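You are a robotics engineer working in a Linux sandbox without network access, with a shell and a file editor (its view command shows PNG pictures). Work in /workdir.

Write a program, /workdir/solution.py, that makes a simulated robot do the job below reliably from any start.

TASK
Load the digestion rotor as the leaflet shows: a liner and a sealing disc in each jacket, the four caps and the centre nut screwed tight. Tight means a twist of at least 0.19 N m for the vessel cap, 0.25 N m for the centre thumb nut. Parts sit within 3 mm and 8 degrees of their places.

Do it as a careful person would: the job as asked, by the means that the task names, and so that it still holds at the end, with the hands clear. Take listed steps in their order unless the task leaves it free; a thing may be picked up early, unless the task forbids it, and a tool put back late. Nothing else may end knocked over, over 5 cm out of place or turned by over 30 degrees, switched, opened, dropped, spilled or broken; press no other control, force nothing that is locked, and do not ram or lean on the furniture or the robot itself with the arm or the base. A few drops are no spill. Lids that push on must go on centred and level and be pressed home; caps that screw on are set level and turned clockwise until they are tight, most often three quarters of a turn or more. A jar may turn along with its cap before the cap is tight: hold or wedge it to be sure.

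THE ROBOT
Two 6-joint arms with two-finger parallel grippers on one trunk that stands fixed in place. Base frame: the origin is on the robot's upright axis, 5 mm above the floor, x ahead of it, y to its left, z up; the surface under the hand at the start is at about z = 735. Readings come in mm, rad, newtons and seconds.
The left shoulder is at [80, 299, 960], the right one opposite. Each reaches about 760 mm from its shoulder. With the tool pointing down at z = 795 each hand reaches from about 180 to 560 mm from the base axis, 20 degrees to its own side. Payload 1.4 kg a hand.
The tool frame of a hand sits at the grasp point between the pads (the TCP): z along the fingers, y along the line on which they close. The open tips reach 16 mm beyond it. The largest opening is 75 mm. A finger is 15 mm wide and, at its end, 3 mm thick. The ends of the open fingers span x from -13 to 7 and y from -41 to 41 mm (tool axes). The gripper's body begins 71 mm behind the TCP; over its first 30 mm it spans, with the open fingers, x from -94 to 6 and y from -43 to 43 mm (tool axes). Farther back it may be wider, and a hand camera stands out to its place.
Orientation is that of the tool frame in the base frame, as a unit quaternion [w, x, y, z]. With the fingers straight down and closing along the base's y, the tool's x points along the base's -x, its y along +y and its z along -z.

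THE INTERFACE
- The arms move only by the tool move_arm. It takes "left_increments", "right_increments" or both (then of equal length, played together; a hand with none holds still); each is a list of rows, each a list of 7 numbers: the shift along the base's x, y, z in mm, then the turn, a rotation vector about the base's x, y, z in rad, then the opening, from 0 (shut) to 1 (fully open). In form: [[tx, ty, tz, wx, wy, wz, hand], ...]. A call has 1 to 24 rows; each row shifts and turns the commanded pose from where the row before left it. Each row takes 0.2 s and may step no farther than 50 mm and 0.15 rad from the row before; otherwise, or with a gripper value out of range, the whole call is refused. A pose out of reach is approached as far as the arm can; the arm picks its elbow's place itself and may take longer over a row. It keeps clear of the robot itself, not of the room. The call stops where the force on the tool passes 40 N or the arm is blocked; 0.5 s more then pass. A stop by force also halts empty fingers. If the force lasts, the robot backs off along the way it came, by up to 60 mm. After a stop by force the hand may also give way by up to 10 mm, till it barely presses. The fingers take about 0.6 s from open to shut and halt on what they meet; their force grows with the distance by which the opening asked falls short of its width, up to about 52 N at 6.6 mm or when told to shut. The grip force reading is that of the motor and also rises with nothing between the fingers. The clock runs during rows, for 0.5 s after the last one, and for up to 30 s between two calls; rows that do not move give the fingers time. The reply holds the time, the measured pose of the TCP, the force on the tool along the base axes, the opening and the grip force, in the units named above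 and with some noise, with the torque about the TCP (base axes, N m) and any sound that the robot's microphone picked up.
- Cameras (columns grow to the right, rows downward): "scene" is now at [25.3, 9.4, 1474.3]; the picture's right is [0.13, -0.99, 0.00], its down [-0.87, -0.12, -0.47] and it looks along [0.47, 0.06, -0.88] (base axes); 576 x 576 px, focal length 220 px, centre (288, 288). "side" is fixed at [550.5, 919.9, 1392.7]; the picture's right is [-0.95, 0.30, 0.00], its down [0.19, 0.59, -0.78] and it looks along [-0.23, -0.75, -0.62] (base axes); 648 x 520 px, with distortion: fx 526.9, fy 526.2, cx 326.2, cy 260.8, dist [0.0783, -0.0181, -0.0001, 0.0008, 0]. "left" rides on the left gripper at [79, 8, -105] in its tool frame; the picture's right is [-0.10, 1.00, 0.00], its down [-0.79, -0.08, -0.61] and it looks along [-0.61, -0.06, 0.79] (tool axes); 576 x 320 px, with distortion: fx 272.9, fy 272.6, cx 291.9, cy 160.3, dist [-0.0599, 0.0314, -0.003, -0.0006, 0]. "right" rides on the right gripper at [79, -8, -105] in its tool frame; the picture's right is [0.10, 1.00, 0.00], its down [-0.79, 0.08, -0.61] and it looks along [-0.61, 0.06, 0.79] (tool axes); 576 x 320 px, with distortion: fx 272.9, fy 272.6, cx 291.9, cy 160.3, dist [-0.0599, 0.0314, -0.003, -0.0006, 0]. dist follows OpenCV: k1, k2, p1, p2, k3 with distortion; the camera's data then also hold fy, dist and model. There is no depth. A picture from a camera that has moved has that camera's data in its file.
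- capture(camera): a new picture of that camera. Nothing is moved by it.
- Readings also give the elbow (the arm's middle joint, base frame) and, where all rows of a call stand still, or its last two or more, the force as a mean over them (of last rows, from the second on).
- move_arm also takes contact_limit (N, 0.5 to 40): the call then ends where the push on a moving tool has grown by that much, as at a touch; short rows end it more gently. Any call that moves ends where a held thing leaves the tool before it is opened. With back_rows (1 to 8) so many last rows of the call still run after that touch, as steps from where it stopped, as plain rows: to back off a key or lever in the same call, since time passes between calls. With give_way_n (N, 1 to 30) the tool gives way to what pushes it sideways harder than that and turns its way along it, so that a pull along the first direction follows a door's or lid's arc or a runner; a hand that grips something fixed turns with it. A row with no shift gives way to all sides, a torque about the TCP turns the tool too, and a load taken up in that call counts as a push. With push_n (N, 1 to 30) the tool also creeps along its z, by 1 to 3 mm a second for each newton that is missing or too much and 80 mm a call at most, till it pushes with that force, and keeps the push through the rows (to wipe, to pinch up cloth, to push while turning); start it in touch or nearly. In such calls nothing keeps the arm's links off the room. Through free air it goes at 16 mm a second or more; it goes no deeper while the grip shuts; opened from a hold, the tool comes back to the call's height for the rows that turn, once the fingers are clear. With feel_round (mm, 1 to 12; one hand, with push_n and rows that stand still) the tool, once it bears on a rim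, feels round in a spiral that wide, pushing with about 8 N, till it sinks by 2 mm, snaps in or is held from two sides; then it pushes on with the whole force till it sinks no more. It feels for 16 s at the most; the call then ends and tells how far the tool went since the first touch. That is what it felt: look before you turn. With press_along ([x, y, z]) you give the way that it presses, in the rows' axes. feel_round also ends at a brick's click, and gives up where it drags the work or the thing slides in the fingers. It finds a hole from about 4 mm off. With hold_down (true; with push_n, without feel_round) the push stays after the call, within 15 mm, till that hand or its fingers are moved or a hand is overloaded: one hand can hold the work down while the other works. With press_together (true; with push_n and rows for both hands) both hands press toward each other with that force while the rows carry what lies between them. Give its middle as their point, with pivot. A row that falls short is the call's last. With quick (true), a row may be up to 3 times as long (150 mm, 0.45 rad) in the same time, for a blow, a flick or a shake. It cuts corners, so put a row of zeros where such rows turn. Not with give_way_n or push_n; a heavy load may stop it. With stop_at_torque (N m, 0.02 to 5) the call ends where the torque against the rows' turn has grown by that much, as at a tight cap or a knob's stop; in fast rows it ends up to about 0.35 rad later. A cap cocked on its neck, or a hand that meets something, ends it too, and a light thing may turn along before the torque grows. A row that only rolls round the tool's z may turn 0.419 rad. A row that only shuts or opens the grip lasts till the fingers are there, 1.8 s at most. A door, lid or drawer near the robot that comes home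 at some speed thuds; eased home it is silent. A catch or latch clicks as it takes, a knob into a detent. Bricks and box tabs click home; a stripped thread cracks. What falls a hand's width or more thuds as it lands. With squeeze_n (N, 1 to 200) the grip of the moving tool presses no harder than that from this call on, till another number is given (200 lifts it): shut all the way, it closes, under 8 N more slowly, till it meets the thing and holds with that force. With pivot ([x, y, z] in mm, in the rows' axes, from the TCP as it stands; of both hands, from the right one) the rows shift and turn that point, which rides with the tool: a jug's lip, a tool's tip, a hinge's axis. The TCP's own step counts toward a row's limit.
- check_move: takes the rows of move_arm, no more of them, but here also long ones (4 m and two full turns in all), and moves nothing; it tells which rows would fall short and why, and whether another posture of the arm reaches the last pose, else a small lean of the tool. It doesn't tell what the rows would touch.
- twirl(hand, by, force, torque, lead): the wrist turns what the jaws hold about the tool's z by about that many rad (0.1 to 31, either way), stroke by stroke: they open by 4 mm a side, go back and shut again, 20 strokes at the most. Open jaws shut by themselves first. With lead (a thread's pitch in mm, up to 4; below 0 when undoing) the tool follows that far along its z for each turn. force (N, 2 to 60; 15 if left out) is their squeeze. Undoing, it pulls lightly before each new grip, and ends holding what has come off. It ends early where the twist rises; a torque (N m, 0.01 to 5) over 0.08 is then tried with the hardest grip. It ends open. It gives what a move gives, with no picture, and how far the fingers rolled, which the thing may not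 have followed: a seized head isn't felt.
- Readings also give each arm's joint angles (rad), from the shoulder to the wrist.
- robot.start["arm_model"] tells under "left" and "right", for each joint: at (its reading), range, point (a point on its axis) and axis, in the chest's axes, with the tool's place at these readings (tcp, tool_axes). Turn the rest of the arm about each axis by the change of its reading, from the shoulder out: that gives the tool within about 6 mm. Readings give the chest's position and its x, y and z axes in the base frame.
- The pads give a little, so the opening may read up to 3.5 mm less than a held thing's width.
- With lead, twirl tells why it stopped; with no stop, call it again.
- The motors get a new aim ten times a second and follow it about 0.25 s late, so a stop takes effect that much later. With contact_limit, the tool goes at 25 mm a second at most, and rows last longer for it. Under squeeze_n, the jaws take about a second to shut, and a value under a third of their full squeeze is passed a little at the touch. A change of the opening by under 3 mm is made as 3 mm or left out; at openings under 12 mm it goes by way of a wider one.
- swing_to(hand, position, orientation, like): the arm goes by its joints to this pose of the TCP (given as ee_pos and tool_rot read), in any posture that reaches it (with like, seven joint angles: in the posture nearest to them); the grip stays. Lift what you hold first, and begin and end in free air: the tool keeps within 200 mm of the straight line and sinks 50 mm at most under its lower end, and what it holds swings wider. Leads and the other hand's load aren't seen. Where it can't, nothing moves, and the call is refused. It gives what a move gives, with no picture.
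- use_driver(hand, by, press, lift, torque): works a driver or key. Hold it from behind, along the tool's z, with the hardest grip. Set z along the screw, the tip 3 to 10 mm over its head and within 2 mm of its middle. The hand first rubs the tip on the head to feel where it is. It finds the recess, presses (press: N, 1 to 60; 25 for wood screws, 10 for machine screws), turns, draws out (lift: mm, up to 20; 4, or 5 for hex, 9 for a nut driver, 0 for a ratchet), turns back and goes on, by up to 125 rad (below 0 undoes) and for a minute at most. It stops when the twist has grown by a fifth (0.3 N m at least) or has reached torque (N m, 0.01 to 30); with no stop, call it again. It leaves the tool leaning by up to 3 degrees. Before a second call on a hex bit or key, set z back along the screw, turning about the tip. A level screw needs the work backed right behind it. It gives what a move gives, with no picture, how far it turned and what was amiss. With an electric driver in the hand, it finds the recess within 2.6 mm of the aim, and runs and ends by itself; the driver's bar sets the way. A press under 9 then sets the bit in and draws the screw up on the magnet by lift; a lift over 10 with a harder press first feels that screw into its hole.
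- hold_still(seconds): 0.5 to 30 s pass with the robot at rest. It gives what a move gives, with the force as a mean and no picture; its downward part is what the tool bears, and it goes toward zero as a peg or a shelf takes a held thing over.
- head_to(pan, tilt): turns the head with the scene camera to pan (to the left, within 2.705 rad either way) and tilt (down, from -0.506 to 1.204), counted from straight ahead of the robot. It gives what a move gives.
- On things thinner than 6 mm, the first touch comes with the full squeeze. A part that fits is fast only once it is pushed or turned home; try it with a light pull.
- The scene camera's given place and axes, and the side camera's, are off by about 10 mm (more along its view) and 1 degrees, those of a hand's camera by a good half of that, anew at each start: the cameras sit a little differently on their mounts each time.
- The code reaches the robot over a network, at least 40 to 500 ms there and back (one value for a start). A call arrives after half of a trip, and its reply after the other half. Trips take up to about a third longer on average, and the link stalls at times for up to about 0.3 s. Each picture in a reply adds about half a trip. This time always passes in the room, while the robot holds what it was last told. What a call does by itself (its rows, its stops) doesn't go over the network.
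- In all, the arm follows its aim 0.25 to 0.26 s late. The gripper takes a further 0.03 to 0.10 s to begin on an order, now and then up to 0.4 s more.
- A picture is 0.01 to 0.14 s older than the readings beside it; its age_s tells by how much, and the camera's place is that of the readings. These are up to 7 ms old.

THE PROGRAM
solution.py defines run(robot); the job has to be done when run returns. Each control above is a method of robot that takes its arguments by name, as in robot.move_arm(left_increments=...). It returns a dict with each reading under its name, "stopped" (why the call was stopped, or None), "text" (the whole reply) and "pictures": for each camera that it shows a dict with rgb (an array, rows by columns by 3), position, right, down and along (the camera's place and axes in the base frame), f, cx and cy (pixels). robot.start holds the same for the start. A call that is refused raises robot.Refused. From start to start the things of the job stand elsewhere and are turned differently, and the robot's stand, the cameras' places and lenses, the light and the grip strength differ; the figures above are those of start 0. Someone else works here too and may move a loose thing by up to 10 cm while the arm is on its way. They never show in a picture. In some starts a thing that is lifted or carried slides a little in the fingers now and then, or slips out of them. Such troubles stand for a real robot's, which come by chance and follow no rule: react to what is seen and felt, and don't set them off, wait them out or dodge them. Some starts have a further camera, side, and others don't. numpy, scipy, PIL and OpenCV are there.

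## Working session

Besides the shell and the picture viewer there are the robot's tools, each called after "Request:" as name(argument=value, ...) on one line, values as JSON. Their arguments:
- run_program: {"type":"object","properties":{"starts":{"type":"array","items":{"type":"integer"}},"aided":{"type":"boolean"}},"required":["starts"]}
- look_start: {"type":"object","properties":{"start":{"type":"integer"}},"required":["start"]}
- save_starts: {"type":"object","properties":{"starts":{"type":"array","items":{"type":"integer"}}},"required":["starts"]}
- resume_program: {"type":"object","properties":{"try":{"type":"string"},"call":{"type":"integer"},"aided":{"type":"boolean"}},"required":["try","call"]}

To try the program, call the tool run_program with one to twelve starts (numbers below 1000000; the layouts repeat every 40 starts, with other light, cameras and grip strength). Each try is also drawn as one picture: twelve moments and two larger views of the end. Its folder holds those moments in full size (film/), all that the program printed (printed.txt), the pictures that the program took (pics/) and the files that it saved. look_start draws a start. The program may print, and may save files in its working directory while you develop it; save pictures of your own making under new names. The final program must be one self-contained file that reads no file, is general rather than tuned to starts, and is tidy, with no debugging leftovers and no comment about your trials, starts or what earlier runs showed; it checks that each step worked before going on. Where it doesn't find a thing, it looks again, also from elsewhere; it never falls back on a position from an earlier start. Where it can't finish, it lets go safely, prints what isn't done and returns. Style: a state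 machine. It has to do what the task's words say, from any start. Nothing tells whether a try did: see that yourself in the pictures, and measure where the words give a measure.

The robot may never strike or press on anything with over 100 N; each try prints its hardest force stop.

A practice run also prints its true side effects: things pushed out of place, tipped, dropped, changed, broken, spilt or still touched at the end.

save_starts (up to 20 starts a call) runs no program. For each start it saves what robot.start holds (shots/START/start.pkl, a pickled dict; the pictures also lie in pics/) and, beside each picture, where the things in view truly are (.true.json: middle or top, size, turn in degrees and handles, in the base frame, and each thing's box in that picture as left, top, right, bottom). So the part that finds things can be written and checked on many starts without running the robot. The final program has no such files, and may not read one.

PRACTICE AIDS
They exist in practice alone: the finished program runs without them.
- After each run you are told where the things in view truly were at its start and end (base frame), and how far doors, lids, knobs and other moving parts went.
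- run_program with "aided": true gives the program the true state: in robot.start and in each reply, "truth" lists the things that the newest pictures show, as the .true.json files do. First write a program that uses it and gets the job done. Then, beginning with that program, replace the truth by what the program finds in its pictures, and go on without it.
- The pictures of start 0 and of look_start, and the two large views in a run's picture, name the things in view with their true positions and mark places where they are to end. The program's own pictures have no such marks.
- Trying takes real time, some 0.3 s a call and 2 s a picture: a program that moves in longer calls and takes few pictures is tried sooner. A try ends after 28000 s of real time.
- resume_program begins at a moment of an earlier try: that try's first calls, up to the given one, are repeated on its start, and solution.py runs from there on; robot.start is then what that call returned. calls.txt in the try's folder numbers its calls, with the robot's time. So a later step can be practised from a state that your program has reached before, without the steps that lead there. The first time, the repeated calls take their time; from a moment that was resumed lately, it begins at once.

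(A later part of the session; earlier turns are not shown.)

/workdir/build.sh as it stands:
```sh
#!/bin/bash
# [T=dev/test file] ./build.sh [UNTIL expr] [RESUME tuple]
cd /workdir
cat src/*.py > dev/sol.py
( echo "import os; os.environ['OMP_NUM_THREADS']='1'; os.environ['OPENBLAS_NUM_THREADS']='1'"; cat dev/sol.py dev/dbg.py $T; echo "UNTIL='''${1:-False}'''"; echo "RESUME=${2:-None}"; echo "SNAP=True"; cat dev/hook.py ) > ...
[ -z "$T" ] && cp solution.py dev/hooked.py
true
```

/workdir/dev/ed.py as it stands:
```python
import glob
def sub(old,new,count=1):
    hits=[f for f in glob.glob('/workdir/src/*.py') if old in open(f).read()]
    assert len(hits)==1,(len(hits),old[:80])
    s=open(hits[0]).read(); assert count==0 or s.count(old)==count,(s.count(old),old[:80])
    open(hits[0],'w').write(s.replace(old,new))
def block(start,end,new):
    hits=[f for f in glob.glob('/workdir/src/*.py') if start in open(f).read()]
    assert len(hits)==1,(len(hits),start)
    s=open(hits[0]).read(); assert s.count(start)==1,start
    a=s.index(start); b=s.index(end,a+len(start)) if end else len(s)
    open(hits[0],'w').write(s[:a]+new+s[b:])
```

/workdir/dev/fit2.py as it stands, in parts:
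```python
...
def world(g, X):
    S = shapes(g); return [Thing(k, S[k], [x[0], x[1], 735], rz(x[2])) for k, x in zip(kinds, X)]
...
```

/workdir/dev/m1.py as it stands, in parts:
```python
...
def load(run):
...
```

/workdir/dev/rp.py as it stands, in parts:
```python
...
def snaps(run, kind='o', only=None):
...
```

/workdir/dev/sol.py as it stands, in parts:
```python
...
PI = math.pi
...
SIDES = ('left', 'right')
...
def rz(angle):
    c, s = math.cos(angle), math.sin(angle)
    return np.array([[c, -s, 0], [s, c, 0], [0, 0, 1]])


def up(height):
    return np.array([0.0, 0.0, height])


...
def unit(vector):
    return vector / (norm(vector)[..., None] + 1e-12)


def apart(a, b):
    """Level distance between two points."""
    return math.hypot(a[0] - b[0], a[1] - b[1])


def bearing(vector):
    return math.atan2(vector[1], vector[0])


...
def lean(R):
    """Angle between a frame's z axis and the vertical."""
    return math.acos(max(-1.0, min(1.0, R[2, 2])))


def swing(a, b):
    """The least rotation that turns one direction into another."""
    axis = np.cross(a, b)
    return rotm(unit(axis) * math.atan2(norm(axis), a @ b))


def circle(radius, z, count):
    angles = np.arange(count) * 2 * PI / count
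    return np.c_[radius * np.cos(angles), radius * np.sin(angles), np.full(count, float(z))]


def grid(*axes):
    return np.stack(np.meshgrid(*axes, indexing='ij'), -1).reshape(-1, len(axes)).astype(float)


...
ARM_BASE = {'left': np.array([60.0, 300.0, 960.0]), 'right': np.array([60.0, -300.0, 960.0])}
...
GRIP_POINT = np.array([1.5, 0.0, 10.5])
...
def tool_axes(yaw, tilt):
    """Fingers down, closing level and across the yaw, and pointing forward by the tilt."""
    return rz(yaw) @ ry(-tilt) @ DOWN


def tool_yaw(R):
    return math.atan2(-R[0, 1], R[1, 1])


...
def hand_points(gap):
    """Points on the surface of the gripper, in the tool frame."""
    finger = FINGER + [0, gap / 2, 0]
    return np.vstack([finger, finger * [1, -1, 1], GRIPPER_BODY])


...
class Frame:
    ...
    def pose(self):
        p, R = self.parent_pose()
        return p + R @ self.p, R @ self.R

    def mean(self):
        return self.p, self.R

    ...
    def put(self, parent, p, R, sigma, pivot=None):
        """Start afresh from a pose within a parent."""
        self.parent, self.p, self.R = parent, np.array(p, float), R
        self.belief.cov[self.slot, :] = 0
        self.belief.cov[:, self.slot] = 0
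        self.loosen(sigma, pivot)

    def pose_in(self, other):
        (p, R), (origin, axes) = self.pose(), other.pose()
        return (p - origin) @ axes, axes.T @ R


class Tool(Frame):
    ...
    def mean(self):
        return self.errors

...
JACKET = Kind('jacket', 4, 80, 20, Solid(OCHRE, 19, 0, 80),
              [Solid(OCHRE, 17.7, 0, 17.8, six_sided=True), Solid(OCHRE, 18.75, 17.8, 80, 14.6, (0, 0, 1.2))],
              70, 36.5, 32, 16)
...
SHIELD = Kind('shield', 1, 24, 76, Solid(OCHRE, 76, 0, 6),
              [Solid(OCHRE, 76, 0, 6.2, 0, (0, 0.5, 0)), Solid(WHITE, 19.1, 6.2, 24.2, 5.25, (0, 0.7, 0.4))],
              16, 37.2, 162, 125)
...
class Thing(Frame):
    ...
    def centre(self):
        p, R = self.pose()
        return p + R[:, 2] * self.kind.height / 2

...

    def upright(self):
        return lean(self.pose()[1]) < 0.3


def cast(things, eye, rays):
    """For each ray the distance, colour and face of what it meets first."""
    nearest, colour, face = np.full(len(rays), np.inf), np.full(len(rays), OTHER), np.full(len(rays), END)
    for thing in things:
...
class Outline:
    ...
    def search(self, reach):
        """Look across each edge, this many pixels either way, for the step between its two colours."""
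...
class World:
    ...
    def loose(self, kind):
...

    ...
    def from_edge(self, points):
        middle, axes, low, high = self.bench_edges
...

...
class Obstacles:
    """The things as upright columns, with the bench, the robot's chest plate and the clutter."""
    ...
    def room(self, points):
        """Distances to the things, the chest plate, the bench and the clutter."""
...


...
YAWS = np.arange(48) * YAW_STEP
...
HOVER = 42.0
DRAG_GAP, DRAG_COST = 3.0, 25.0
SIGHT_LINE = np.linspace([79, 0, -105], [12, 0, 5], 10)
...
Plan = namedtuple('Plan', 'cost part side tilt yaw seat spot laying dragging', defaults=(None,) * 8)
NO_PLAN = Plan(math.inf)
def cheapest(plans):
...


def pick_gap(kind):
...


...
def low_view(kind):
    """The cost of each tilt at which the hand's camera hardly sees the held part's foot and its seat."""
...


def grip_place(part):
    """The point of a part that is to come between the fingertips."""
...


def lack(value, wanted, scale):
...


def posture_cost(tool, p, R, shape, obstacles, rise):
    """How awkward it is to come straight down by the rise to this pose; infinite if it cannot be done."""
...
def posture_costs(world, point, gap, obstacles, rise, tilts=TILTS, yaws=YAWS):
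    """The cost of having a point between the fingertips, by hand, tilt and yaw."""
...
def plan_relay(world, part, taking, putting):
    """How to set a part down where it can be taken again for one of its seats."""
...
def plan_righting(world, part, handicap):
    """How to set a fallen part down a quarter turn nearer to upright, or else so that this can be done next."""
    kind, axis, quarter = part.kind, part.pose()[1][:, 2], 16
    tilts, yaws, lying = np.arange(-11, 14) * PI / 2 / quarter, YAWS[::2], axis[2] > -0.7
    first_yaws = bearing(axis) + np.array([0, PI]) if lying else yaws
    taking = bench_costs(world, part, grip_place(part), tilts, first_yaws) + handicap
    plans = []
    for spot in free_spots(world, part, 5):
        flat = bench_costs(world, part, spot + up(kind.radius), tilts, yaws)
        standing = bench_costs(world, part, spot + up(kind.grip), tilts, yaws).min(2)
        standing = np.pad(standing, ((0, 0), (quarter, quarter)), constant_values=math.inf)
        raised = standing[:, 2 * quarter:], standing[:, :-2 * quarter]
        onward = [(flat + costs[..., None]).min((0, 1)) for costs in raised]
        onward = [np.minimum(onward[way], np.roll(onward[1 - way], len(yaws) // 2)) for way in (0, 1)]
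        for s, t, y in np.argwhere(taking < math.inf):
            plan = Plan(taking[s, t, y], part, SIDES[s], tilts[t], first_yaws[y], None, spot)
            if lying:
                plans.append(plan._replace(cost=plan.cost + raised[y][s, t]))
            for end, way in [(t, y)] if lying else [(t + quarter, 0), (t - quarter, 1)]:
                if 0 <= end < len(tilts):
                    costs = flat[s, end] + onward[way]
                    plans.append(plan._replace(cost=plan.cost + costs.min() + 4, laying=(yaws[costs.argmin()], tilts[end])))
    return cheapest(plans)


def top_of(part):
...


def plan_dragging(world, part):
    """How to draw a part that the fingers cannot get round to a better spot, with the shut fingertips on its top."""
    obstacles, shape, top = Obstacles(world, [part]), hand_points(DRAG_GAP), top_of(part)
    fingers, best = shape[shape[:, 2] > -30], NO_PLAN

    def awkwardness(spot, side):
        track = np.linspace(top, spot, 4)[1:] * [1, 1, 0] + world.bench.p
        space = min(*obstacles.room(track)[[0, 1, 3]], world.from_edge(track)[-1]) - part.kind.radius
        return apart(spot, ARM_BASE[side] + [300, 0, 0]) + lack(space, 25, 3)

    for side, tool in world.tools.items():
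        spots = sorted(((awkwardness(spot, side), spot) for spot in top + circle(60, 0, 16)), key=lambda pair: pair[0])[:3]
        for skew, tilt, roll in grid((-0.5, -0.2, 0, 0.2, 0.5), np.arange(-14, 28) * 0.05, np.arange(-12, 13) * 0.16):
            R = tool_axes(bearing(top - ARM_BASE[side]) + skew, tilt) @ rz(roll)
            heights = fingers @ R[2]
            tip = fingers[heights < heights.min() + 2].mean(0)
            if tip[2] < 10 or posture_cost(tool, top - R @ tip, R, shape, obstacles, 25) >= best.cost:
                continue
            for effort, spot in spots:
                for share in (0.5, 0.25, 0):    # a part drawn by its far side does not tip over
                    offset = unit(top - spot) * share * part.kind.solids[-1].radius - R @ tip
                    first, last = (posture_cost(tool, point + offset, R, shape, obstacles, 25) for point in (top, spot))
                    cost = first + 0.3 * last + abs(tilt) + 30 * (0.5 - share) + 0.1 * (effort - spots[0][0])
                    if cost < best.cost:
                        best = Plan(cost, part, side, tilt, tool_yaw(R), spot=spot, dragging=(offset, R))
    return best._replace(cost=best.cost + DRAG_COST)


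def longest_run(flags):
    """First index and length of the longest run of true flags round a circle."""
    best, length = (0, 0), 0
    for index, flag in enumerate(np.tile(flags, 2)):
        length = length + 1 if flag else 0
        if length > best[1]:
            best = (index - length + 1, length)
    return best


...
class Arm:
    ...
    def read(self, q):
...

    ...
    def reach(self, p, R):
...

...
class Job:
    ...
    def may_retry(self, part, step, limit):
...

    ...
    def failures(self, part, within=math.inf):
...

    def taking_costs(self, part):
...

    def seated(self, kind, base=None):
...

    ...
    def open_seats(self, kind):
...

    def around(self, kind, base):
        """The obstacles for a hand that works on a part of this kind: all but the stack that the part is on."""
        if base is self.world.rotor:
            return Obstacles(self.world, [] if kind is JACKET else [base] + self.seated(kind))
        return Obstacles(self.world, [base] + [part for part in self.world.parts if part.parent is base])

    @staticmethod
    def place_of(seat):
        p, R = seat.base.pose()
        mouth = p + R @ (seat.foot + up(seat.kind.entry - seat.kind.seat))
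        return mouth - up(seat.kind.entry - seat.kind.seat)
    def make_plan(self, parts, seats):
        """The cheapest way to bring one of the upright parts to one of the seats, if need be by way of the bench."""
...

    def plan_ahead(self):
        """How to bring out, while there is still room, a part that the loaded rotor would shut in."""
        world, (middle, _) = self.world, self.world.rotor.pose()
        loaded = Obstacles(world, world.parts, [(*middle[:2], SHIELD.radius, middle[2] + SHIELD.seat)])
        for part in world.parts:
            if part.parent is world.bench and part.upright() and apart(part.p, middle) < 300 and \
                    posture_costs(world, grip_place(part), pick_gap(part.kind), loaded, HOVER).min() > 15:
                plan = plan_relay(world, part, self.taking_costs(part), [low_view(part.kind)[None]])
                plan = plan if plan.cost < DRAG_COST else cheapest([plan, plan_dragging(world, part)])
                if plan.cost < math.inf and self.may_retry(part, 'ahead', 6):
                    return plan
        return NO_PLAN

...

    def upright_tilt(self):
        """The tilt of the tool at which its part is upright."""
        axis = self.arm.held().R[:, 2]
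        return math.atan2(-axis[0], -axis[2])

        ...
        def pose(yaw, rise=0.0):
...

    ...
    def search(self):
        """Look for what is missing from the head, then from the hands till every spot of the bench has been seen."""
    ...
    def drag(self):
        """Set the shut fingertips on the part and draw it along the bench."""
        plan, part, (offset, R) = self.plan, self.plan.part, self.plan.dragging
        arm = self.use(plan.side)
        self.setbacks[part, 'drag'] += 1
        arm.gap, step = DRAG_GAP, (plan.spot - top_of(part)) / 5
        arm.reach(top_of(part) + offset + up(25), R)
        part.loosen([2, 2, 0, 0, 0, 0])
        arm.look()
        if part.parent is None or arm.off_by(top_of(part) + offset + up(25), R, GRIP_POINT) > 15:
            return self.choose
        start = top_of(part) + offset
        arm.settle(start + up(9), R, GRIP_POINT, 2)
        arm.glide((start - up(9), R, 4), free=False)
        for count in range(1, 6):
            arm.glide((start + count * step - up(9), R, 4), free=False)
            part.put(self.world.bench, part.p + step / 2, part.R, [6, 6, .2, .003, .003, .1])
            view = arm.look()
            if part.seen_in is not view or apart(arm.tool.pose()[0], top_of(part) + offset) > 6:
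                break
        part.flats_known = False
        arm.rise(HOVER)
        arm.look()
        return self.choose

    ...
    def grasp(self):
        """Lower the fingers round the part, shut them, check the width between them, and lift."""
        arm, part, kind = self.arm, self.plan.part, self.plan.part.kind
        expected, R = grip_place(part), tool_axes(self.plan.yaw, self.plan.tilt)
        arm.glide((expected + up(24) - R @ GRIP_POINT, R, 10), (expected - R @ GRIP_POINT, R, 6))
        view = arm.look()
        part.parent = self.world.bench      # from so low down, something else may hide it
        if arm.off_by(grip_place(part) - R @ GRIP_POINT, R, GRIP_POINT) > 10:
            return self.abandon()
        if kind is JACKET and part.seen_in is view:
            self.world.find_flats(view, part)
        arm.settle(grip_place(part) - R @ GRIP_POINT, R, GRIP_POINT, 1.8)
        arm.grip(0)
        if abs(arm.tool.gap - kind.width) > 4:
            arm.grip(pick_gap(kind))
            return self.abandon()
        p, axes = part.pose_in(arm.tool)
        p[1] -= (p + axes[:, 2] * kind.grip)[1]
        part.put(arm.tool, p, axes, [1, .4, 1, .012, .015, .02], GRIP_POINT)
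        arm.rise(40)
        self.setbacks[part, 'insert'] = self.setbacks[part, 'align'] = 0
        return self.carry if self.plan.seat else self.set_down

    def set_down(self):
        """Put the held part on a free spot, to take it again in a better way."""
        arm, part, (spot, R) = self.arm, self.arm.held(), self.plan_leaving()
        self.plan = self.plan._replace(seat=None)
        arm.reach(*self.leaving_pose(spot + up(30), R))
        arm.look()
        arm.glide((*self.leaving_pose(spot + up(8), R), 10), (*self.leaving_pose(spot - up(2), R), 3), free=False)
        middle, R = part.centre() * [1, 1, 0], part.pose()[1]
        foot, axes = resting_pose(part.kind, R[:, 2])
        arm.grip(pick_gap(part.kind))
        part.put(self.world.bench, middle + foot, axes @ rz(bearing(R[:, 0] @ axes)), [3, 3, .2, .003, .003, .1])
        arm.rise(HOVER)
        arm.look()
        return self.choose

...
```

```bash
cd /workdir && cat > dev/drops.py <<'EOF'
import glob,re,sys
for f in sorted(glob.glob('/workdir/runs/%s/out.txt'%sys.argv[1])):
    L=open(f).read().split('\n'); st=''; tg=0
    for i,l in enumerate(L):
        if l.startswith('=='):
            st=l
            if ' grasp ' in l: tg=int(re.search(r' t(\d+)',l).group(1))
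        if 'did not go through' in l and ('finger' in l or 'held' in l or 'left the' in l or 'slip' in l):
            mv=[x for x in L[max(0,i-6):i] if ' move ' in x]
            m=re.search(r'#(\d+) move (\w) n(\d+) t(\d+) p (\[.*?\])',mv[-1]) if mv else None
            print(f.split('/')[-2], ' '.join(st.split()[4:7])[:24], m and (m.group(1),m.group(3),int(m.group(4))-tg,m.group(5)), l[26:70])
EOF
python dev/drops.py '0[23]*'
```

```text
020_start7 carry jacket 4 ('72', '24', 9, '[ 579.9  151.6 1033.2]')  stopped in row 5 (left hand): the held thin
020_start7 carry cap 8 ('606', '17', 10, '[624.  -66.2 972.2]')  stopped in row 5 (right hand): the held thi
022_start41 carry jacket 1 ('293', '3', 15, '[430.  -92.1 910.5]')  the arm is held back
022_start41 carry jacket 1 ('295', '5', 19, '[431.9 -92.3 910.2]')  the arm is held back
022_start41 carry jacket 1 ('297', '5', 23, '[431.6 -90.4 909.7]')  the arm is held back
022_start41 carry jacket 1 ('299', '5', 26, '[431.5 -91.2 910. ]')  the arm is held back
022_start41 carry jacket 1 ('301', '5', 30, '[432.5 -91.1 909.7]')  the arm is held back
022_start41 carry jacket 1 ('303', '5', 34, '[431.6 -90.3 909.5]')  the arm is held back
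022_start41 carry jacket 1 ('305', '5', 38, '[433.7 -90.5 909.2]')  the arm is held back
022_start41 carry jacket 1 ('307', '5', 41, '[433.4 -90.7 908.8]')  the arm is held back
022_start41 carry jacket 1 ('309', '5', 45, '[433.1 -90.3 908.8]')  the arm is held back
022_start49 carry jacket 4 ('166', '20', 12, '[392.8  52.4 903.2]')  the arm is held back
022_start49 carry jacket 4 ('168', '5', 16, '[397.1  50.7 903. ]')  the arm is held back
022_start49 carry jacket 4 ('170', '5', 19, '[398.   50.2 902.4]')  the arm is held back
022_start49 carry jacket 4 ('172', '5', 23, '[397.7  51.3 902.5]')  the arm is held back
022_start49 carry jacket 4 ('174', '5', 26, '[399.   49.5 902.2]')  the arm is held back
022_start49 carry jacket 4 ('176', '5', 30, '[398.1  49.9 901.6]')  the arm is held back
022_start49 carry jacket 4 ('178', '5', 33, '[398.9  50.4 901.4]')  the arm is held back
022_start49 carry jacket 4 ('180', '5', 37, '[399.9  46.9 901.2]')  the arm is held back
022_start49 carry jacket 4 ('182', '5', 40, '[398.3  49.9 901. ]')  the arm is held back
022_start49 carry jacket 4 ('201', '18', 12, '[355.1  58.6 863.4]')  the arm is held back
022_start49 carry jacket 4 ('203', '3', 16, '[355.3  61.7 860.3]')  the arm is held back
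022_start49 carry jacket 4 ('205', '3', 19, '[353.2  61.2 890.1]')  the arm is held back
022_start49 carry jacket 4 ('207', '4', 22, '[393.8  43.  903.8]')  the arm is held back
022_start49 carry jacket 4 ('209', '5', 25, '[398.2  43.7 903.6]')  the arm is held back
022_start49 carry jacket 4 ('211', '5', 29, '[394.   46.4 903.8]')  the arm is held back
022_start49 carry jacket 4 ('213', '5', 32, '[395.4  46.3 903.7]')  the arm is held back
022_start49 carry jacket 4 ('215', '5', 36, '[398.   43.2 903.1]')  the arm is held back
022_start49 carry jacket 4 ('217', '5', 39, '[395.1  46.2 903.4]')  the arm is held back
022_start49 carry jacket 4 ('236', '18', 12, '[354.9  59.  863.4]')  the arm is held back
022_start49 carry jacket 4 ('238', '3', 15, '[355.3  62.6 861.8]')  the arm is held back
022_start49 carry jacket 4 ('240', '3', 18, '[355.6  60.7 891.8]')  the arm is held back
022_start49 carry jacket 4 ('242', '4', 21, '[392.5  45.  905. ]')  the arm is held back
022_start49 carry jacket 4 ('244', '5', 25, '[395.6  46.5 904.7]')  the arm is held back
022_start49 carry jacket 4 ('246', '5', 28, '[394.2  45.6 904.6]')  the arm is held back
022_start49 carry jacket 4 ('248', '5', 32, '[395.9  46.5 904.4]')  the arm is held back
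022_start49 carry jacket 4 ('250', '5', 35, '[394.1  46.3 904.2]')  the arm is held back
022_start49 carry jacket 4 ('252', '5', 39, '[393.2  48.9 904.2]')  the arm is held back
022_start49 carry jacket 4 ('271', '18', 13, '[354.7  64.2 861.4]')  the arm is held back
022_start49 carry jacket 4 ('273', '3', 15, '[354.9  62.6 891.7]')  the arm is held back
022_start49 carry jacket 4 ('275', '4', 19, '[391.4  46.3 905. ]')  the arm is held back
022_start49 carry jacket 4 ('277', '5', 22, '[391.8  46.  904.8]')  the arm is held back
022_start49 carry jacket 4 ('279', '5', 26, '[393.5  45.6 904.6]')  the arm is held back
022_start49 carry jacket 4 ('281', '5', 29, '[392.8  47.6 904.6]')  the arm is held back
022_start49 carry jacket 4 ('283', '5', 33, '[395.4  45.5 904. ]')  the arm is held back
022_start49 carry jacket 4 ('285', '5', 36, '[392.5  48.8 904. ]')  the arm is held back
022_start49 carry jacket 4 ('287', '5', 40, '[394.4  44.6 903.8]')  the arm is held back
022_start49 carry jacket 4 ('306', '18', 12, '[390.   48.9 903.4]')  the arm is held back
022_start49 carry jacket 4 ('308', '5', 16, '[396.1  43.5 903.2]')  the arm is held back
022_start49 carry jacket 4 ('310', '5', 19, '[394.   46.9 903. ]')  the arm is held back
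022_start49 carry jacket 4 ('312', '5', 22, '[400.6  43.8 902.6]')  the arm is held back
022_start49 carry jacket 4 ('314', '5', 26, '[396.1  46.8 902.6]')  the arm is held back
022_start54 grasp cap 6 ('371', '5', 8, '[ 478.5 -215.8  825.7]')  stopped in row 5 (right hand): the held thi
022_start54 carry cap 8 ('1021', '15', 9, '[298.3 -59.5 928.2]')  stopped in row 4 (left hand): the held thin
022_start54 align cap 8 ('1222', '4', 11, '[374.7 118.7 930.4]')  the arm is held back
022_start54 align cap 8 ('1238', '1', 26, '[372.  120.5 930.5]')  the arm is held back
022_start54 align cap 8 ('1242', '4', 31, '[375.  119.1 930.3]')  the arm is held back
022_start54 align cap 8 ('1246', '4', 36, '[371.2 121.4 931.7]')  the arm is held back
022_start54 align cap 8 ('1250', '4', 41, '[379.2 116.4 930.1]')  the arm is held back
022_start54 align cap 8 ('1254', '4', 46, '[379.1 114.9 930.2]')  the arm is held back
022_start54 align cap 8 ('1258', '5', 51, '[373.1 120.4 933.5]')  the arm is held back
022_start54 align cap 8 ('1262', '4', 56, '[374.8 119.2 932. ]')  the arm is held back
022_start54 align cap 8 ('1266', '4', 61, '[376.2 118.  932.8]')  the arm is held back
022_start54 align cap 8 ('1312', '4', 36, '[372.3 118.9 932.5]')  the arm is held back
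022_start54 align cap 8 ('1316', '4', 41, '[376.9 123.6 932.5]')  the arm is held back
022_start54 align cap 8 ('1320', '4', 47, '[379.8 124.3 932.3]')  the arm is held back
022_start54 align cap 8 ('1324', '4', 52, '[378.2 119.4 926.9]')  the arm is held back
022_start54 set_down cap 8 ('1374', '2', 13, '[499.  106.7 854. ]')  the arm is held back
022_start54 set_down cap 8 ('1376', '4', 16, '[501.4 107.7 853.3]')  the arm is held back
022_start54 set_down cap 8 ('1378', '4', 20, '[501.2 108.7 853.2]')  the arm is held back
022_start54 set_down cap 8 ('1380', '4', 23, '[500.7 109.9 853.2]')  the arm is held back
022_start54 set_down cap 8 ('1382', '5', 27, '[499.2 109.1 853. ]')  the arm is held back
022_start54 set_down cap 8 ('1384', '5', 31, '[500.1 111.6 853.5]')  the arm is held back
022_start54 set_down cap 8 ('1386', '5', 34, '[498.7 112.4 853.3]')  the arm is held back
022_start54 set_down cap 8 ('1388', '5', 38, '[498.3 113.1 852.7]')  the arm is held back
022_start54 set_down cap 8 ('1390', '5', 42, '[495.  110.4 853.4]')  the arm is held back
022_start54 set_down cap 8 ('1392', '5', 46, '[497.  112.2 853.1]')  the arm is held back
022_start54 set_down cap 8 ('1394', '5', 49, '[497.8 112.1 852.8]')  the arm is held back
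022_start54 set_down cap 8 ('1396', '5', 53, '[497.3 112.4 852.5]')  the arm is held back
022_start54 set_down cap 8 ('1398', '5', 57, '[498.  112.4 853.1]')  the arm is held back
022_start54 set_down cap 8 ('1400', '5', 60, '[498.9 110.2 852.4]')  the arm is held back
022_start54 set_down cap 8 ('1402', '5', 64, '[497.5 111.3 851.9]')  the arm is held back
022_start54 set_down cap 8 ('1404', '5', 68, '[498.3 113.1 852.5]')  the arm is held back
022_start54 set_down cap 8 ('1406', '5', 71, '[495.8 109.  852.2]')  the arm is held back
022_start54 set_down cap 8 ('1408', '5', 75, '[496.5 111.6 852.1]')  the arm is held back
022_start54 set_down cap 8 ('1410', '5', 79, '[496.1 111.7 852.4]')  the arm is held back
022_start54 set_down cap 8 ('1412', '5', 82, '[496.6 110.8 851.4]')  the arm is held back
022_start54 set_down cap 8 ('1414', '5', 86, '[496.6 112.1 850.1]')  the arm is held back
022_start54 set_down cap 8 ('1416', '4', 89, '[495.6 112.6 848.5]')  the arm is held back
022_start54 set_down cap 8 ('1418', '4', 93, '[496.7 113.5 846.4]')  the arm is held back
022_start54 set_down cap 8 ('1420', '4', 96, '[495.4 110.7 843.9]')  the arm is held back
022_start54 set_down cap 8 ('1421', '2', 97, '[496.1 112.1 844. ]')  the arm is held back
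022_start54 set_down cap 8 ('1422', '2', 98, '[496.4 112.5 843.8]')  the arm is held back
022_start54 set_down cap 8 ('1423', '2', 100, '[496.  112.4 843.5]')  the arm is held back
027_start88 grasp jacket 2 ('66', '5', 10, '[346.1 132.4 860.2]')  stopped in row 5 (right hand): the held thi
027_start88 set_down jacket 2 ('310', '22', 9, '[291.8   3.1 911.9]')  stopped in row 4 (right hand): the held thi
027_start89 grasp jacket 1 ('37', '6', 8, '[390.3 364.3 854.1]')  stopped in row 6 (left hand): the held thin
030_start126 carry jacket 3 ('57', '24', 8, '[417.3 315.7 859.7]')  stopped in row 1 (left hand): the held thin
030_start126 grasp liner 16 ('281', '6', 8, '[ 239.1 -111.4  857.6]')  stopped in row 6 (right hand): the held thi
030_start126 grasp cap 5 ('507', '5', 7, '[ 258.6 -253.7  815.1]')  stopped in row 5 (left hand): the held thin
030_start89 grasp liner 13 ('255', '5', 6, '[595.6 446.5 854.7]')  stopped in row 5 (left hand): the held thin
031_start138 carry jacket 4 ('111', '24', 7, '[564.4 579.9 862.7]')  stopped in row 1 (left hand): the held thin
031_start138 grasp liner 14 ('153', '5', 6, '[375.1 508.7 854. ]')  stopped in row 5 (left hand): the held thin
031_start140 carry cap 8 ('539', '16', 8, '[ 604.6 -165.8  939.8]')  stopped in row 5 (right hand): the held thi
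031_start140 grasp shield 0 ('794', '5', 8, '[ 468.  -212.4  807.9]')  stopped in row 5 (right hand): the held thi
031_start154 carry cap 8 ('448', '18', 7, '[ 453.7 -359.5  836.4]')  stopped in row 1 (right hand): the held thi
031_start88 carry cap 5 ('447', '15', 9, '[ 394.9 -333.8  827. ]')  stopped in row 1 (right hand): the held thi
032_start138 grasp shield 0 ('651', '5', 8, '[467.6 -85.4 800.4]')  stopped in row 5 (left hand): the held thin
032_start146 carry jacket 3 ('99', '22', 9, '[626.3 405.3 968.3]')  stopped in row 6 (left hand): the held thin
032_start150 carry centre nut ('672', '13', 7, '[302.3 -62.3 822. ]')  stopped in row 1 (left hand): the held thin
032_start151 grasp sealing disc ('291', '2', 5, '[305.1  94.4 769.5]')  there is nothing between the fingers
033_start84 carry shield 0 ('98', '4', 9, '[453.1  20.1 956.2]')  stopped in row 4 (right hand): the held thi
```

```bash
cd /workdir && sed -n 1,150p src/40_view.py
```

```text
# ---------------------------------------------------------------- pictures

def ramp(value, low, high):
    return np.clip((value - low) / (high - low), 0, 1)


def picture_pose(picture):
    axes = np.array([picture['right'], picture['down'], picture['along']]).T
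    return np.array(picture['position'], float), Rotation.from_matrix(axes).as_matrix()


class View:
    """A picture with its lens, its camera's frame, and how well each pixel matches each colour."""

    def __init__(self, picture, camera, tools, bench_z):
        self.camera = camera
        self.raw = np.asarray(picture['rgb'])
        self.height, self.width = self.raw.shape[:2]
        self.focal = np.array([picture['f'], picture.get('fy', picture['f'])])
        self.middle = np.array([picture['cx'], picture['cy']]) - 0.5
        self.distortion = np.array(picture.get('dist', np.zeros(5)), float)
        self.eye, self.axes = camera.pose()
        self.tools = tools
        self.mask_robot()
        self.rgb = self.balanced(bench_z)
        self.likeness = self.classify(cv2.GaussianBlur(self.rgb, (0, 0), 0.6))

    def project(self, points):
        local = (points - self.eye) @ self.axes
        depth = np.maximum(local[..., 2], 1e-3)
        x, y = np.clip(local[..., 0] / depth, -20, 20), np.clip(local[..., 1] / depth, -20, 20)
        k1, k2, p1, p2, k3 = self.distortion
        r2 = np.minimum(x * x + y * y, 2.0)
        gain = 1 + r2 * (k1 + r2 * (k2 + r2 * k3)) + 2 * p1 * y + 2 * p2 * x
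        return np.stack([x * gain + p2 * r2, y * gain + p1 * r2], -1) * self.focal + self.middle

    def rays(self, pixels):
        level = (np.asarray(pixels, float).reshape(-1, 1, 2) - self.middle) / self.focal
        level = cv2.undistortPoints(level, EYE, self.distortion).reshape(-1, 2)
        return unit(np.c_[level, np.ones(len(level))] @ self.axes.T)

    @staticmethod
    def sample(image, pixels, beyond=0.0):
        flat = np.clip(pixels, -9, 9999).astype(np.float32).reshape(-1, 2)
        sheet = np.resize(flat, (len(flat) // 512 + 1, 512, 2))
        values = cv2.remap(image, sheet, None, cv2.INTER_LINEAR, borderValue=beyond)
        return values.reshape((-1,) + image.shape[2:])[:len(flat)].reshape(pixels.shape[:-1] + image.shape[2:])

    def mm_per_pixel(self, points):
        return norm(points - self.eye) / self.focal[0]

    def paint(self, mask, points, hull=True):
        points = points[(points - self.eye) @ self.axes[:, 2] > 15]
        if len(points) > 2:
            pixels = self.project(points).round().astype(np.int32)
            cv2.fillPoly(mask, [cv2.convexHull(pixels) if hull else pixels], 1.0)

    def mask_robot(self):
        """Mark where the robot hides the bench (hidden) and where it hides a held part (covered)."""
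        hidden, covered = np.zeros((2, self.height, self.width), np.float32)
        self.paint(hidden, box_points(*CHEST_PLATE, 40) + [10, 0, 0])
        dark = cv2.blur(self.raw[..., 1], (3, 3)) < 0.7 * np.median(np.r_[self.raw[hidden == 0, 1], 110])
        hidden = cv2.morphologyEx(hidden * dark, cv2.MORPH_OPEN, np.ones((17, 17)))
        for tool in self.tools:
            p, R = tool.pose()
            for sign in (1, -1):
                back, inside = [(face + [0, tool.gap / 2, 0]) * [1, sign, 1] @ R.T + p
                                for face in (FINGER_BACK, FINGER_INSIDE)]
                if tool is self.camera.parent:
                    self.paint(covered, back, False)
                    self.paint(hidden, inside, False)
                else:
                    self.paint(hidden, np.vstack([back, inside]))
            if tool is self.camera.parent:
                self.paint(covered, box_points((-20, -45, -90), (7, 45, -58), 20) @ R.T + p)
                continue
            self.paint(hidden, GRIPPER_BODY @ R.T + p)
            joints = link_ends(tool.q) + ARM_BASE[tool.side]
            ball = 48 * unit(box_points((-1, -1, -1), (1, 1, 1), 1))
            for a, b in zip(joints, joints[1:]):
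                self.paint(hidden, np.vstack([ball + a + (b - a) * share for share in np.linspace(0, 1, 5)]))
        self.covered = cv2.dilate(covered, np.ones((3, 3)))
        self.hidden = cv2.dilate(np.maximum(hidden, covered), np.ones((7, 7)))
        for mask in (self.covered, self.hidden):
            mask[:4], mask[-4:], mask[:, :4], mask[:, -4:] = 1, 1, 1, 1

    def balanced(self, bench_z):
        """The picture with its brightness and colour cast set by the bench top."""
        rgb, bench = self.raw.astype(np.float32), np.array([100, 112, 122], np.float32)
        pixels = grid(np.arange(6, self.width, 6), np.arange(6, self.height, 6))
        rays = self.rays(pixels)
        spots = self.eye + rays * ((bench_z - self.eye[2]) / np.minimum(rays[:, 2], -1e-3))[:, None]
        colours = self.sample(rgb, pixels) + 1
        blueness = np.log(colours[:, 2] / colours[:, 0])
        plain = (abs(spots[:, 0] - 480) < 320) & (abs(spots[:, 1]) < 750) & (abs(blueness - 0.2) < 0.17) & \
                (colours[:, 1] > 45) & (colours[:, 1] < 185) & (self.sample(self.hidden, pixels) < 0.5)
        if plain.sum() < 40:
            return rgb
        level = np.percentile(colours[plain, 1], 40)
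        tint = np.median(colours[plain] / colours[plain, 1:2], 0)
        return rgb * (np.clip(bench / bench[1] / tint, 0.88, 1.14) * np.clip(108 / level, 0.6, 1.8)).astype(np.float32)

    @staticmethod
    def classify(rgb):
        red, green, blue = np.log(rgb + 6).transpose(2, 0, 1)
        warmth, redness, light = red - blue, red - green, rgb[..., 1]
        grey = ramp(warmth, -0.17, -0.09) * ramp(warmth, 0.30, 0.18)
        reddish = ramp(redness - 0.62 * warmth, -0.03, 0.08)
        likeness = {WHITE: grey * ramp(light, 70, 115),
                    OCHRE: ramp(warmth, 0.22, 0.45) * ramp(redness, 0.03, 0.12) * (1 - reddish),
                    RED: ramp(redness, 0.15, 0.4) * reddish,
                    BLUE: ramp(warmth, -0.40, -0.62),
                    NAVY: ramp(warmth, -0.28, -0.45),
                    BLACK: ramp(light, 98, 74) * ramp(abs(warmth) - 0.1 * ramp(light, 60, 35), 0.22, 0.12)}
        likeness[STEEL] = grey
        return {colour: np.ascontiguousarray(image, np.float32) for colour, image in likeness.items()}

    def mask_of(self, things, margin):
        """The pixels that the robot or these things account for."""
        mask = self.hidden.copy()
        for thing in things:
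            p, R = thing.pose()
            for solid in thing.kind.solids:
                ends = (solid.bottom - margin / 2, solid.top + margin / 2)
                self.paint(mask, np.vstack([circle(solid.radius + margin, z, 16) + solid.at for z in ends]) @ R.T + p)
        return mask

    def shows(self, colour, points, mask):
        """Mean likeness over the last axis of the points, and the share of them that is not masked."""
        pixels = self.project(points)
        clear = 1 - self.sample(mask, pixels, 1.0)
        return (self.sample(self.likeness[colour], pixels) * clear).sum(-1) / (clear.sum(-1) + 0.5), clear.mean(-1)

    def match(self, kind, feet, axes, mask):
        """How much it looks as if a part had its foot and its axis so, for many such poses."""
        body = kind.body
        sight = feet + axes * (body.bottom + body.top) / 2 - self.eye
        across = unit(np.cross(axes, sight))
        away = np.cross(across, axes) * -np.sign((sight * axes).sum(-1, keepdims=True) + 1e-9)
        levels = np.linspace(body.bottom + 1, body.top - 1, 4)
        inner = np.vstack([circle(0.75 * body.radius, z, 8) for z in levels])
        arc = circle(1, 0, 8)[1:4]
        rim = np.vstack([np.tile([(1, 0, 0), (-1, 0, 0)], (4, 1)), arc, -arc])
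        rim_levels = np.r_[np.repeat(levels, 2), [body.top + 3] * 3, [body.bottom - 3] * 3]
        frames = np.stack([across, away, axes + 0 * across], 1)
        radius = body.radius + np.maximum(4, 2 * norm(sight) / self.focal[0])
        outer = rim * radius[:, None, None] + rim_levels[:, None] * up(1)
        filled, visible = self.shows(body.colour, feet[:, None] + inner @ frames, mask)
        spilt, _ = self.shows(body.colour, feet[:, None] + outer @ frames, mask)
        return (filled - 0.8 * spilt) * ramp(visible, 0.15, 0.6)
```

```bash
cd /workdir && sed -n 1,94p src/10_geometry.py && cat src/20_belief.py
```

```text
"""Load a digestion rotor: jackets, liners, sealing discs, caps, shield and centre nut.

Lengths are in mm and angles in rad. One Kalman filter holds the places of all things together
with the errors of both arms and all cameras; it is fed with the outlines seen in each picture.
A state machine (class Job) surveys the bench, then fetches, seats and checks one part at a time.
"""
import itertools
import math
from collections import Counter, namedtuple

import cv2
import numpy as np
from scipy import ndimage
from scipy.spatial.transform import Rotation

PI = math.pi
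EYE = np.eye(3)
SIDES = ('left', 'right')


# ---------------------------------------------------------------- geometry

def rotm(vector):
    return cv2.Rodrigues(np.asarray(vector, float))[0]


def rotv(matrix):
    return Rotation.from_matrix(matrix).as_rotvec()


def rx(angle):
    c, s = math.cos(angle), math.sin(angle)
    return np.array([[1, 0, 0], [0, c, -s], [0, s, c]])


def ry(angle):
    c, s = math.cos(angle), math.sin(angle)
    return np.array([[c, 0, s], [0, 1, 0], [-s, 0, c]])


def rz(angle):
    c, s = math.cos(angle), math.sin(angle)
    return np.array([[c, -s, 0], [s, c, 0], [0, 0, 1]])


def up(height):
    return np.array([0.0, 0.0, height])


def norm(vector):
    return np.sqrt(np.sum(np.square(vector), axis=-1))


def unit(vector):
    return vector / (norm(vector)[..., None] + 1e-12)


def apart(a, b):
    """Level distance between two points."""
    return math.hypot(a[0] - b[0], a[1] - b[1])


def bearing(vector):
    return math.atan2(vector[1], vector[0])


def wrap(angle, period=2 * PI):
    return (angle + period / 2) % period - period / 2


def lean(R):
    """Angle between a frame's z axis and the vertical."""
    return math.acos(max(-1.0, min(1.0, R[2, 2])))


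def swing(a, b):
    """The least rotation that turns one direction into another."""
    axis = np.cross(a, b)
    return rotm(unit(axis) * math.atan2(norm(axis), a @ b))


def circle(radius, z, count):
    angles = np.arange(count) * 2 * PI / count
    return np.c_[radius * np.cos(angles), radius * np.sin(angles), np.full(count, float(z))]


def grid(*axes):
    return np.stack(np.meshgrid(*axes, indexing='ij'), -1).reshape(-1, len(axes)).astype(float)


def box_points(low, high, step):
    points = grid(*[np.linspace(a, b, math.ceil((b - a) / step) + 1) for a, b in zip(low, high)])
    return points[((points == low) | (points == high)).any(1)]

# ---------------------------------------------------------------- what is believed

class Belief:
    """The joint covariance of all uncertain frames; each frame keeps its own mean."""

    def __init__(self):
        self.cov = np.zeros((0, 0))
        self.members = []

    def enrol(self, member, sigma):
        first = len(self.cov)
        self.cov = np.pad(self.cov, (0, len(sigma)))
        self.cov[first:, first:] = np.diag(np.square(sigma))
        self.members.append(member)
        return slice(first, first + len(sigma))

    def means(self):
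        return [member.mean() for member in self.members]

    def set_means(self, means, change):
        for member, mean in zip(self.members, means):
            member.set_mean(mean, change[member.slot])


class Frame:
    """An uncertain rigid pose within a parent frame."""

    def __init__(self, belief, parent, p, R, sigma):
        self.belief, self.parent, self.p, self.R = belief, parent, np.array(p, float), R
        self.slot = belief.enrol(self, sigma)

    def parent_pose(self):
        return self.parent.pose() if self.parent else (np.zeros(3), EYE)

    def pose(self):
        p, R = self.parent_pose()
        return p + R @ self.p, R @ self.R

    def mean(self):
        return self.p, self.R

    def set_mean(self, mean, change):
        self.p, self.R = mean[0] + change[:3], rotm(change[3:]) @ mean[1]

    def own_motions(self):
        return np.eye(6)

    def motions(self):
        """How the frame shifts at the world's origin and turns with each number of the belief."""
        total = self.parent.motions() if self.parent else np.zeros((6, len(self.belief.cov)))
        axes, own = self.parent_pose()[1], self.own_motions()
        turn = axes @ own[3:]
        total[:, self.slot] = np.vstack([axes @ own[:3] + np.cross(self.pose()[0], turn.T).T, turn])
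        return total

    def loosen(self, sigma, pivot=None):
        """Allow for a shift, and a turn about the pivot, both in the parent's axes."""
        spread = np.diag(np.array(sigma, float))
        if pivot is not None:
            spread[:3, 3:] = np.cross(spread[3:, 3:].T, self.p - pivot).T
        self.belief.cov[self.slot, self.slot] += spread @ spread.T

    def put(self, parent, p, R, sigma, pivot=None):
        """Start afresh from a pose within a parent."""
        self.parent, self.p, self.R = parent, np.array(p, float), R
        self.belief.cov[self.slot, :] = 0
        self.belief.cov[:, self.slot] = 0
        self.loosen(sigma, pivot)

    def pose_in(self, other):
        (p, R), (origin, axes) = self.pose(), other.pose()
        return (p - origin) @ axes, axes.T @ R


class Tool(Frame):
    """The true TCP. Each joint is off its reading by an offset, sag, play and a local remainder."""
    SIGMA = np.array([[12, 12, 12, 50, 50, 50], [0, 1.2, 1.5, 2.5, 3, 0],
                      [1.5, .8, .8, 1, 1, 1], [1, 1, 1.2, 2.5, 2.5, 2.5]]) * 1e-3
    USUAL = np.array([[0, 0, 0, 0, 0, 0], [0, .6, .5, 2, 3.5, 0],
                      [-2.5, -1, -.5, -.5, -1, -.6], [0, 0, 0, 0, 0, 0]]) * 1e-3

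    def __init__(self, belief, side, q):
        self.side, self.errors, self.q, self.play, self.gap = side, self.USUAL.copy(), q, np.zeros(6), FULL_GAP
        base = Frame(belief, None, ARM_BASE[side], EYE, [3, 3, 3, .006, .006, .003])
        super().__init__(belief, base, *forward(q), self.SIGMA.ravel())
        self.move(q, self.play)
        self.barred = []    # joint angles that the arm was stopped from reaching

    @staticmethod
    def causes(q, play):
        return np.array([np.ones(6), gravity_load(q), play, np.ones(6)])

    def true_angles(self, q, play):
        return q + (self.errors * self.causes(q, play)).sum(0)

    def move(self, q, play):
        """Take new readings; the local remainder fades as the arm goes elsewhere."""
        kept = math.exp(-norm(q - self.q) / 1.5)
        rest = slice(self.slot.stop - 6, self.slot.stop)
        self.belief.cov[rest, :] *= kept
        self.belief.cov[:, rest] *= kept
        self.belief.cov[rest, rest] += np.diag((1 - kept ** 2) * self.SIGMA[3] ** 2)
        self.q, self.play = q, play
        self.set_mean(self.errors * [[1], [1], [1], [kept]], np.zeros(24))

    def mean(self):
        return self.errors

    def set_mean(self, mean, change):
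        self.errors = mean + change.reshape(4, 6)
        self.p, self.R = forward(self.true_angles(self.q, self.play))

    def own_motions(self):
        joints = jacobian(self.true_angles(self.q, self.play))
        return np.hstack([joints * cause for cause in self.causes(self.q, self.play)])

    def trouble_at(self, q):
        """About how often the arm was stopped on its way to such joint angles."""
        return sum(math.exp(-(norm(q - barred) / 0.3) ** 2) for barred in self.barred)

    def pose_at(self, q):
        """Where the TCP would truly be at these readings."""
        (origin, axes), (p, R) = self.parent_pose(), forward(self.true_angles(q, np.zeros(6)))
        return origin + axes @ p, axes @ R

    def solve(self, p, R):
        """The readings at which the TCP truly has this pose, or None."""
        origin, axes = self.parent_pose()
        angles = inverse((p - origin) @ axes, axes.T @ R)
        if angles is None:
            return None
        q = angles - self.errors[0]
        return q + angles - self.true_angles(q, np.zeros(6))
```

```bash
cd /workdir/dev && cat > e60.py <<'EOF'
from ed import *
# perched parts
sub('''    def upright(self):
        return lean(self.pose()[1]) < 0.3
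''','''    def upright(self):
        return lean(self.pose()[1]) < 0.3

    def perched(self):
        """Whether a loose part stands on the rotor or on its load."""
        return self.upright() and self.p[2] > 14
''')
block('''    def around(self, kind, base):''','''    @staticmethod
    def place_of''','''    def around(self, kind, base):
        """The obstacles for a hand that works on a part of this kind: all but the stack that the part is on."""
        stack = [part for part in self.world.loose(kind) if part.perched()]
        if base is not self.world.rotor:
            stack += [base] + [part for part in self.world.parts if part.parent is base]
        elif kind is not JACKET:
            stack += [base] + self.seated(kind)
        return Obstacles(self.world, stack)

''')
block('''    def plan_ahead(self):''','''    def upright_tilt''','''    def plan_aside(self, part):
        return plan_relay(self.world, part, self.taking_costs(part), [low_view(part.kind)[None]])

    def plan_ahead(self):
        """How to bring out, while there is still room, a part that the loaded rotor would shut in."""
        world, (middle, _) = self.world, self.world.rotor.pose()
        loaded = Obstacles(world, world.parts, [(*middle[:2], SHIELD.radius, middle[2] + SHIELD.seat)])
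        for part in world.parts:
            if part.parent is world.bench and part.upright() and apart(part.p, middle) < 300 and \\
                    posture_costs(world, grip_place(part), pick_gap(part.kind), loaded, HOVER).min() > 15:
                plan = self.plan_aside(part)
                plan = plan if plan.cost < DRAG_COST else cheapest([plan, plan_dragging(world, part)])
                if plan.cost < math.inf and self.may_retry(part, 'ahead', 6):
                    return plan
        return NO_PLAN

    def plan_taking(self, parts):
        """How to seat one of the parts, or else how to stand one up."""
        upright = [part for part in parts if part.upright()]
        plans = [self.make_plan(upright, self.open_seats(parts[0].kind))] if upright else []
        if cheapest(plans).cost > DRAG_COST:
            plans += [plan_righting(self.world, part, 7 * len(self.failures(part, 20))) for part in parts if part not in upright]
        return cheapest(plans)

    def plan_clearing(self, part):
        """How to set aside a neighbour that is in the way of taking a part."""
        bench = self.world.bench
        neighbours = [other for other in self.world.parts if other is not part and other.parent is bench and
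                      other.upright() and apart(other.p, part.centre()) < other.kind.radius + other.kind.height + 45]
        plans = [self.plan_aside(other) for other in neighbours if self.setbacks[other, 'set down'] < 3]
        plan = cheapest([plan._replace(cost=0.3 * plan.cost + 0.1 * apart(plan.part.p, part.centre())) for plan in plans if plan.part])
        if plan.cost == math.inf:
            return NO_PLAN
        for other in neighbours:
            other.parent = None
        onward = self.plan_taking([part]).cost
        for other in neighbours:
            other.parent = bench
        return plan._replace(cost=plan.cost + onward)

    def plan_step(self, kind):
        """How to take the next part of a kind, or else how to make room for that."""
        parts = [part for part in self.world.loose(kind) if len(self.failures(part)) < 10]
        parts = [part for part in parts if part.perched()] or parts
        plans = [self.plan_taking(parts)]
        if cheapest(plans).cost > 20:
            plans += [self.plan_clearing(part) for part in parts]
        if cheapest(plans).cost > DRAG_COST:
            plans += [plan_dragging(self.world, part, 4 * self.setbacks[part, 'drag'])
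                      for part in parts if part.p[2] < 50 and self.setbacks[part, 'drag'] < 8]
        return cheapest(plans)

''')
sub('''        self.plan = self.plan._replace(seat=None)
        arm.reach(*self.leaving_pose''','''        self.plan = self.plan._replace(seat=None)
        self.setbacks[part, 'set down'] += 1
        arm.reach(*self.leaving_pose''')
sub('''        p, axes = part.pose_in(arm.tool)
        p[1] -= (p + axes[:, 2] * kind.grip)[1]
        part.put(arm.tool, p, axes, [1, .4, 1, .012, .015, .02], GRIP_POINT)
''','''        p, axes = part.pose_in(arm.tool)
        held, axes = (p + axes[:, 2] * kind.grip) * [1, 0, 1], swing(axes[:, 2], axes[:, 2] * [1, 0, 1]) @ axes
        part.put(arm.tool, held - axes[:, 2] * kind.grip, axes, [1, .4, 1, .012, .015, .02], GRIP_POINT)
''')
# dragging a lying part: fingers astride
block('''def plan_dragging(world, part):''','''def longest_run''','''def lying(part):
    return abs(part.pose()[1][2, 2]) < 0.7


def drag_gap(part):
    """The fingertips are shut on a flat top, and astride a part that can roll."""
    return 1.2 * part.kind.body.radius if lying(part) else 3.0


def plan_dragging(world, part, handicap=0):
    """How to draw a part that the fingers cannot get round to a better spot, with the fingertips on its top."""
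    obstacles, shape, top = Obstacles(world, [part]), hand_points(drag_gap(part)), top_of(part)
    fingers, best = shape[shape[:, 2] > -30], NO_PLAN

    def awkwardness(spot, side):
        track = np.linspace(top, spot, 4)[1:] * [1, 1, 0] + world.bench.p
        space = min(*obstacles.room(track)[[0, 1, 3]], world.from_edge(track)[-1]) - part.kind.radius
        return apart(spot, ARM_BASE[side] + [300, 0, 0]) + lack(space, 25, 3)

    for side, tool in world.tools.items():
        spots = sorted(((awkwardness(spot, side), spot) for spot in top + circle(60, 0, 16)), key=lambda pair: pair[0])[:3]
        if lying(part):
            yaws, rolls, shares = bearing(part.R[:, 2]) + np.array([0, PI]), [0], [0]
        else:   # a part drawn by its far side does not tip over
            yaws = bearing(top - ARM_BASE[side]) + np.array([-0.5, -0.2, 0, 0.2, 0.5])
            rolls, shares = np.arange(-12, 13) * 0.16, (0.5, 0.25, 0)
        for yaw, tilt, roll in grid(yaws, np.arange(-14, 28) * 0.05, rolls):
            R = tool_axes(yaw, tilt) @ rz(roll)
            heights = fingers @ R[2]
            tip = fingers[heights < heights.min() + 2].mean(0)
            if tip[2] < 10 or posture_cost(tool, top - R @ tip, R, shape, obstacles, 25) >= best.cost:
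                continue
            for (effort, spot), share in itertools.product(spots, shares):
                offset = unit(top - spot) * share * part.kind.solids[-1].radius - R @ tip - up(3 * lying(part))
                first, last = (posture_cost(tool, point + offset, R, shape, obstacles, 25) for point in (top, spot))
                cost = first + 0.3 * last + abs(tilt) + 30 * (0.5 - share) + 0.1 * (effort - spots[0][0])
                if cost < best.cost:
                    best = Plan(cost, part, side, tilt, tool_yaw(R), spot=spot, dragging=(offset, R))
    return best._replace(cost=best.cost + DRAG_COST + handicap)


''')
sub("DRAG_GAP, DRAG_COST = 3.0, 25.0","DRAG_COST = 25.0")
sub("arm.gap, step = DRAG_GAP, (plan","arm.gap, step = drag_gap(part), (plan")
sub('"""Set the shut fingertips on the part and draw','"""Set the fingertips on the part and draw')
sub('''    tilts, yaws, lying = np.arange(-11, 14) * PI / 2 / quarter, YAWS[::2], axis[2] > -0.7
    first_yaws = bearing(axis) + np.array([0, PI]) if lying else yaws''','''    tilts, yaws, inverted = np.arange(-11, 14) * PI / 2 / quarter, YAWS[::2], axis[2] < -0.7
    first_yaws = yaws if inverted else bearing(axis) + np.array([0, PI])''')
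sub('''            if lying:
                plans.append''','''            if not inverted:
                plans.append''')
sub("for end, way in [(t, y)] if lying else [(t + quarter, 0), (t - quarter, 1)]:","for end, way in [(t + quarter, 0), (t - quarter, 1)] if inverted else [(t, y)]:")
EOF
python e60.py && cd .. && ./build.sh "spy.n>2200" && cd dev && cat > q6.py <<'EOF'
from rp import *
import time
L=[(n,j) for n,j,e in snaps('032_start146','s') if e=='choose' and n>100]
for n,j in L[:8]:
    W=j.world; t0=time.time()
    if not W.loose(JACKET): continue
    pl=j.plan_step(JACKET)
    print(n,[ (p.p.round(),round(lean(p.R),1)) for p in W.loose(JACKET)],'cost %.1f'%pl.cost,pl.part and pl.part.kind.name,pl.side,pl.spot,pl.dragging is not None,'take %.1f'%j.plan_taking(W.loose(JACKET)).cost,'%.0fs'%(time.time()-t0))
EOF
python q6.py
```

```text
114 [(array([600., 290.,  20.]), 1.6)] cost inf None None None False take inf 8s
124 [(array([595., 290.,  20.]), 1.6)] cost 16.8 jacket left [460.  330.  729.9] False take 16.8 4s
136 [(array([606., 277.,  20.]), 1.6)] cost inf None None None False take inf 9s
146 [(array([598., 277.,  20.]), 1.6)] cost 22.8 jacket left [310. 105. 730.] False take 22.8 9s
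149 [(array([600., 352.,  20.]), 1.6)] cost inf None None None False take inf 10s
159 [(array([609., 356.,  20.]), 1.6)] cost inf None None None False take inf 8s
169 [(array([598., 357.,  20.]), 1.6)] cost inf None None None False take inf 11s
```

```bash
cd /workdir/dev && cat > q7.py <<'EOF'
from rp import *
import time
for n,j,e in snaps('032_start146','s',[114,149]):
    W=j.world; part=W.loose(JACKET)[0]; ax=part.R[:,2]
    print(n,part.centre(),bearing(ax),[(o.kind.name,o.p.round(),round(apart(o.p,part.centre()))) for o in W.parts if o.parent is W.bench and apart(o.p,part.centre())<200])
    tilts=np.arange(-11,14)*PI/32
    for g in (10,40,70):
      pt=part.pose()[0]+ax*g
      for ob in (Obstacles(W,[part]),Obstacles(W,W.parts)):
        c=posture_costs(W,pt,pick_gap(JACKET),ob,HOVER,tilts,bearing(ax)+np.array([0,PI]))
        print(g,[(SIDES[s],round(tilts[t],1),y,round(c[s,t,y])) for s,t,y in np.argwhere(c<math.inf)])
EOF
python q7.py | sed 's/np.float64//g; s/np.int64//g' | cut -c1-400
```

```text
114 [601.3 329.9 749.4] 1.5476078535055282 [('jacket', array([600., 290.,  20.]), 40), ('liner', array([497., 234.,   0.]), 142), ('liner', array([624., 250.,  -0.]), 83)]
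10 []
10 []
40 []
40 []
70 []
70 []
149 [599.3 312.3 750. ] -1.592525169336221 [('jacket', array([600., 352.,  20.]), 40), ('liner', array([498., 234.,   0.]), 128), ('liner', array([624., 249.,  -0.]), 68)]
10 []
10 []
40 []
40 []
70 []
70 []
```

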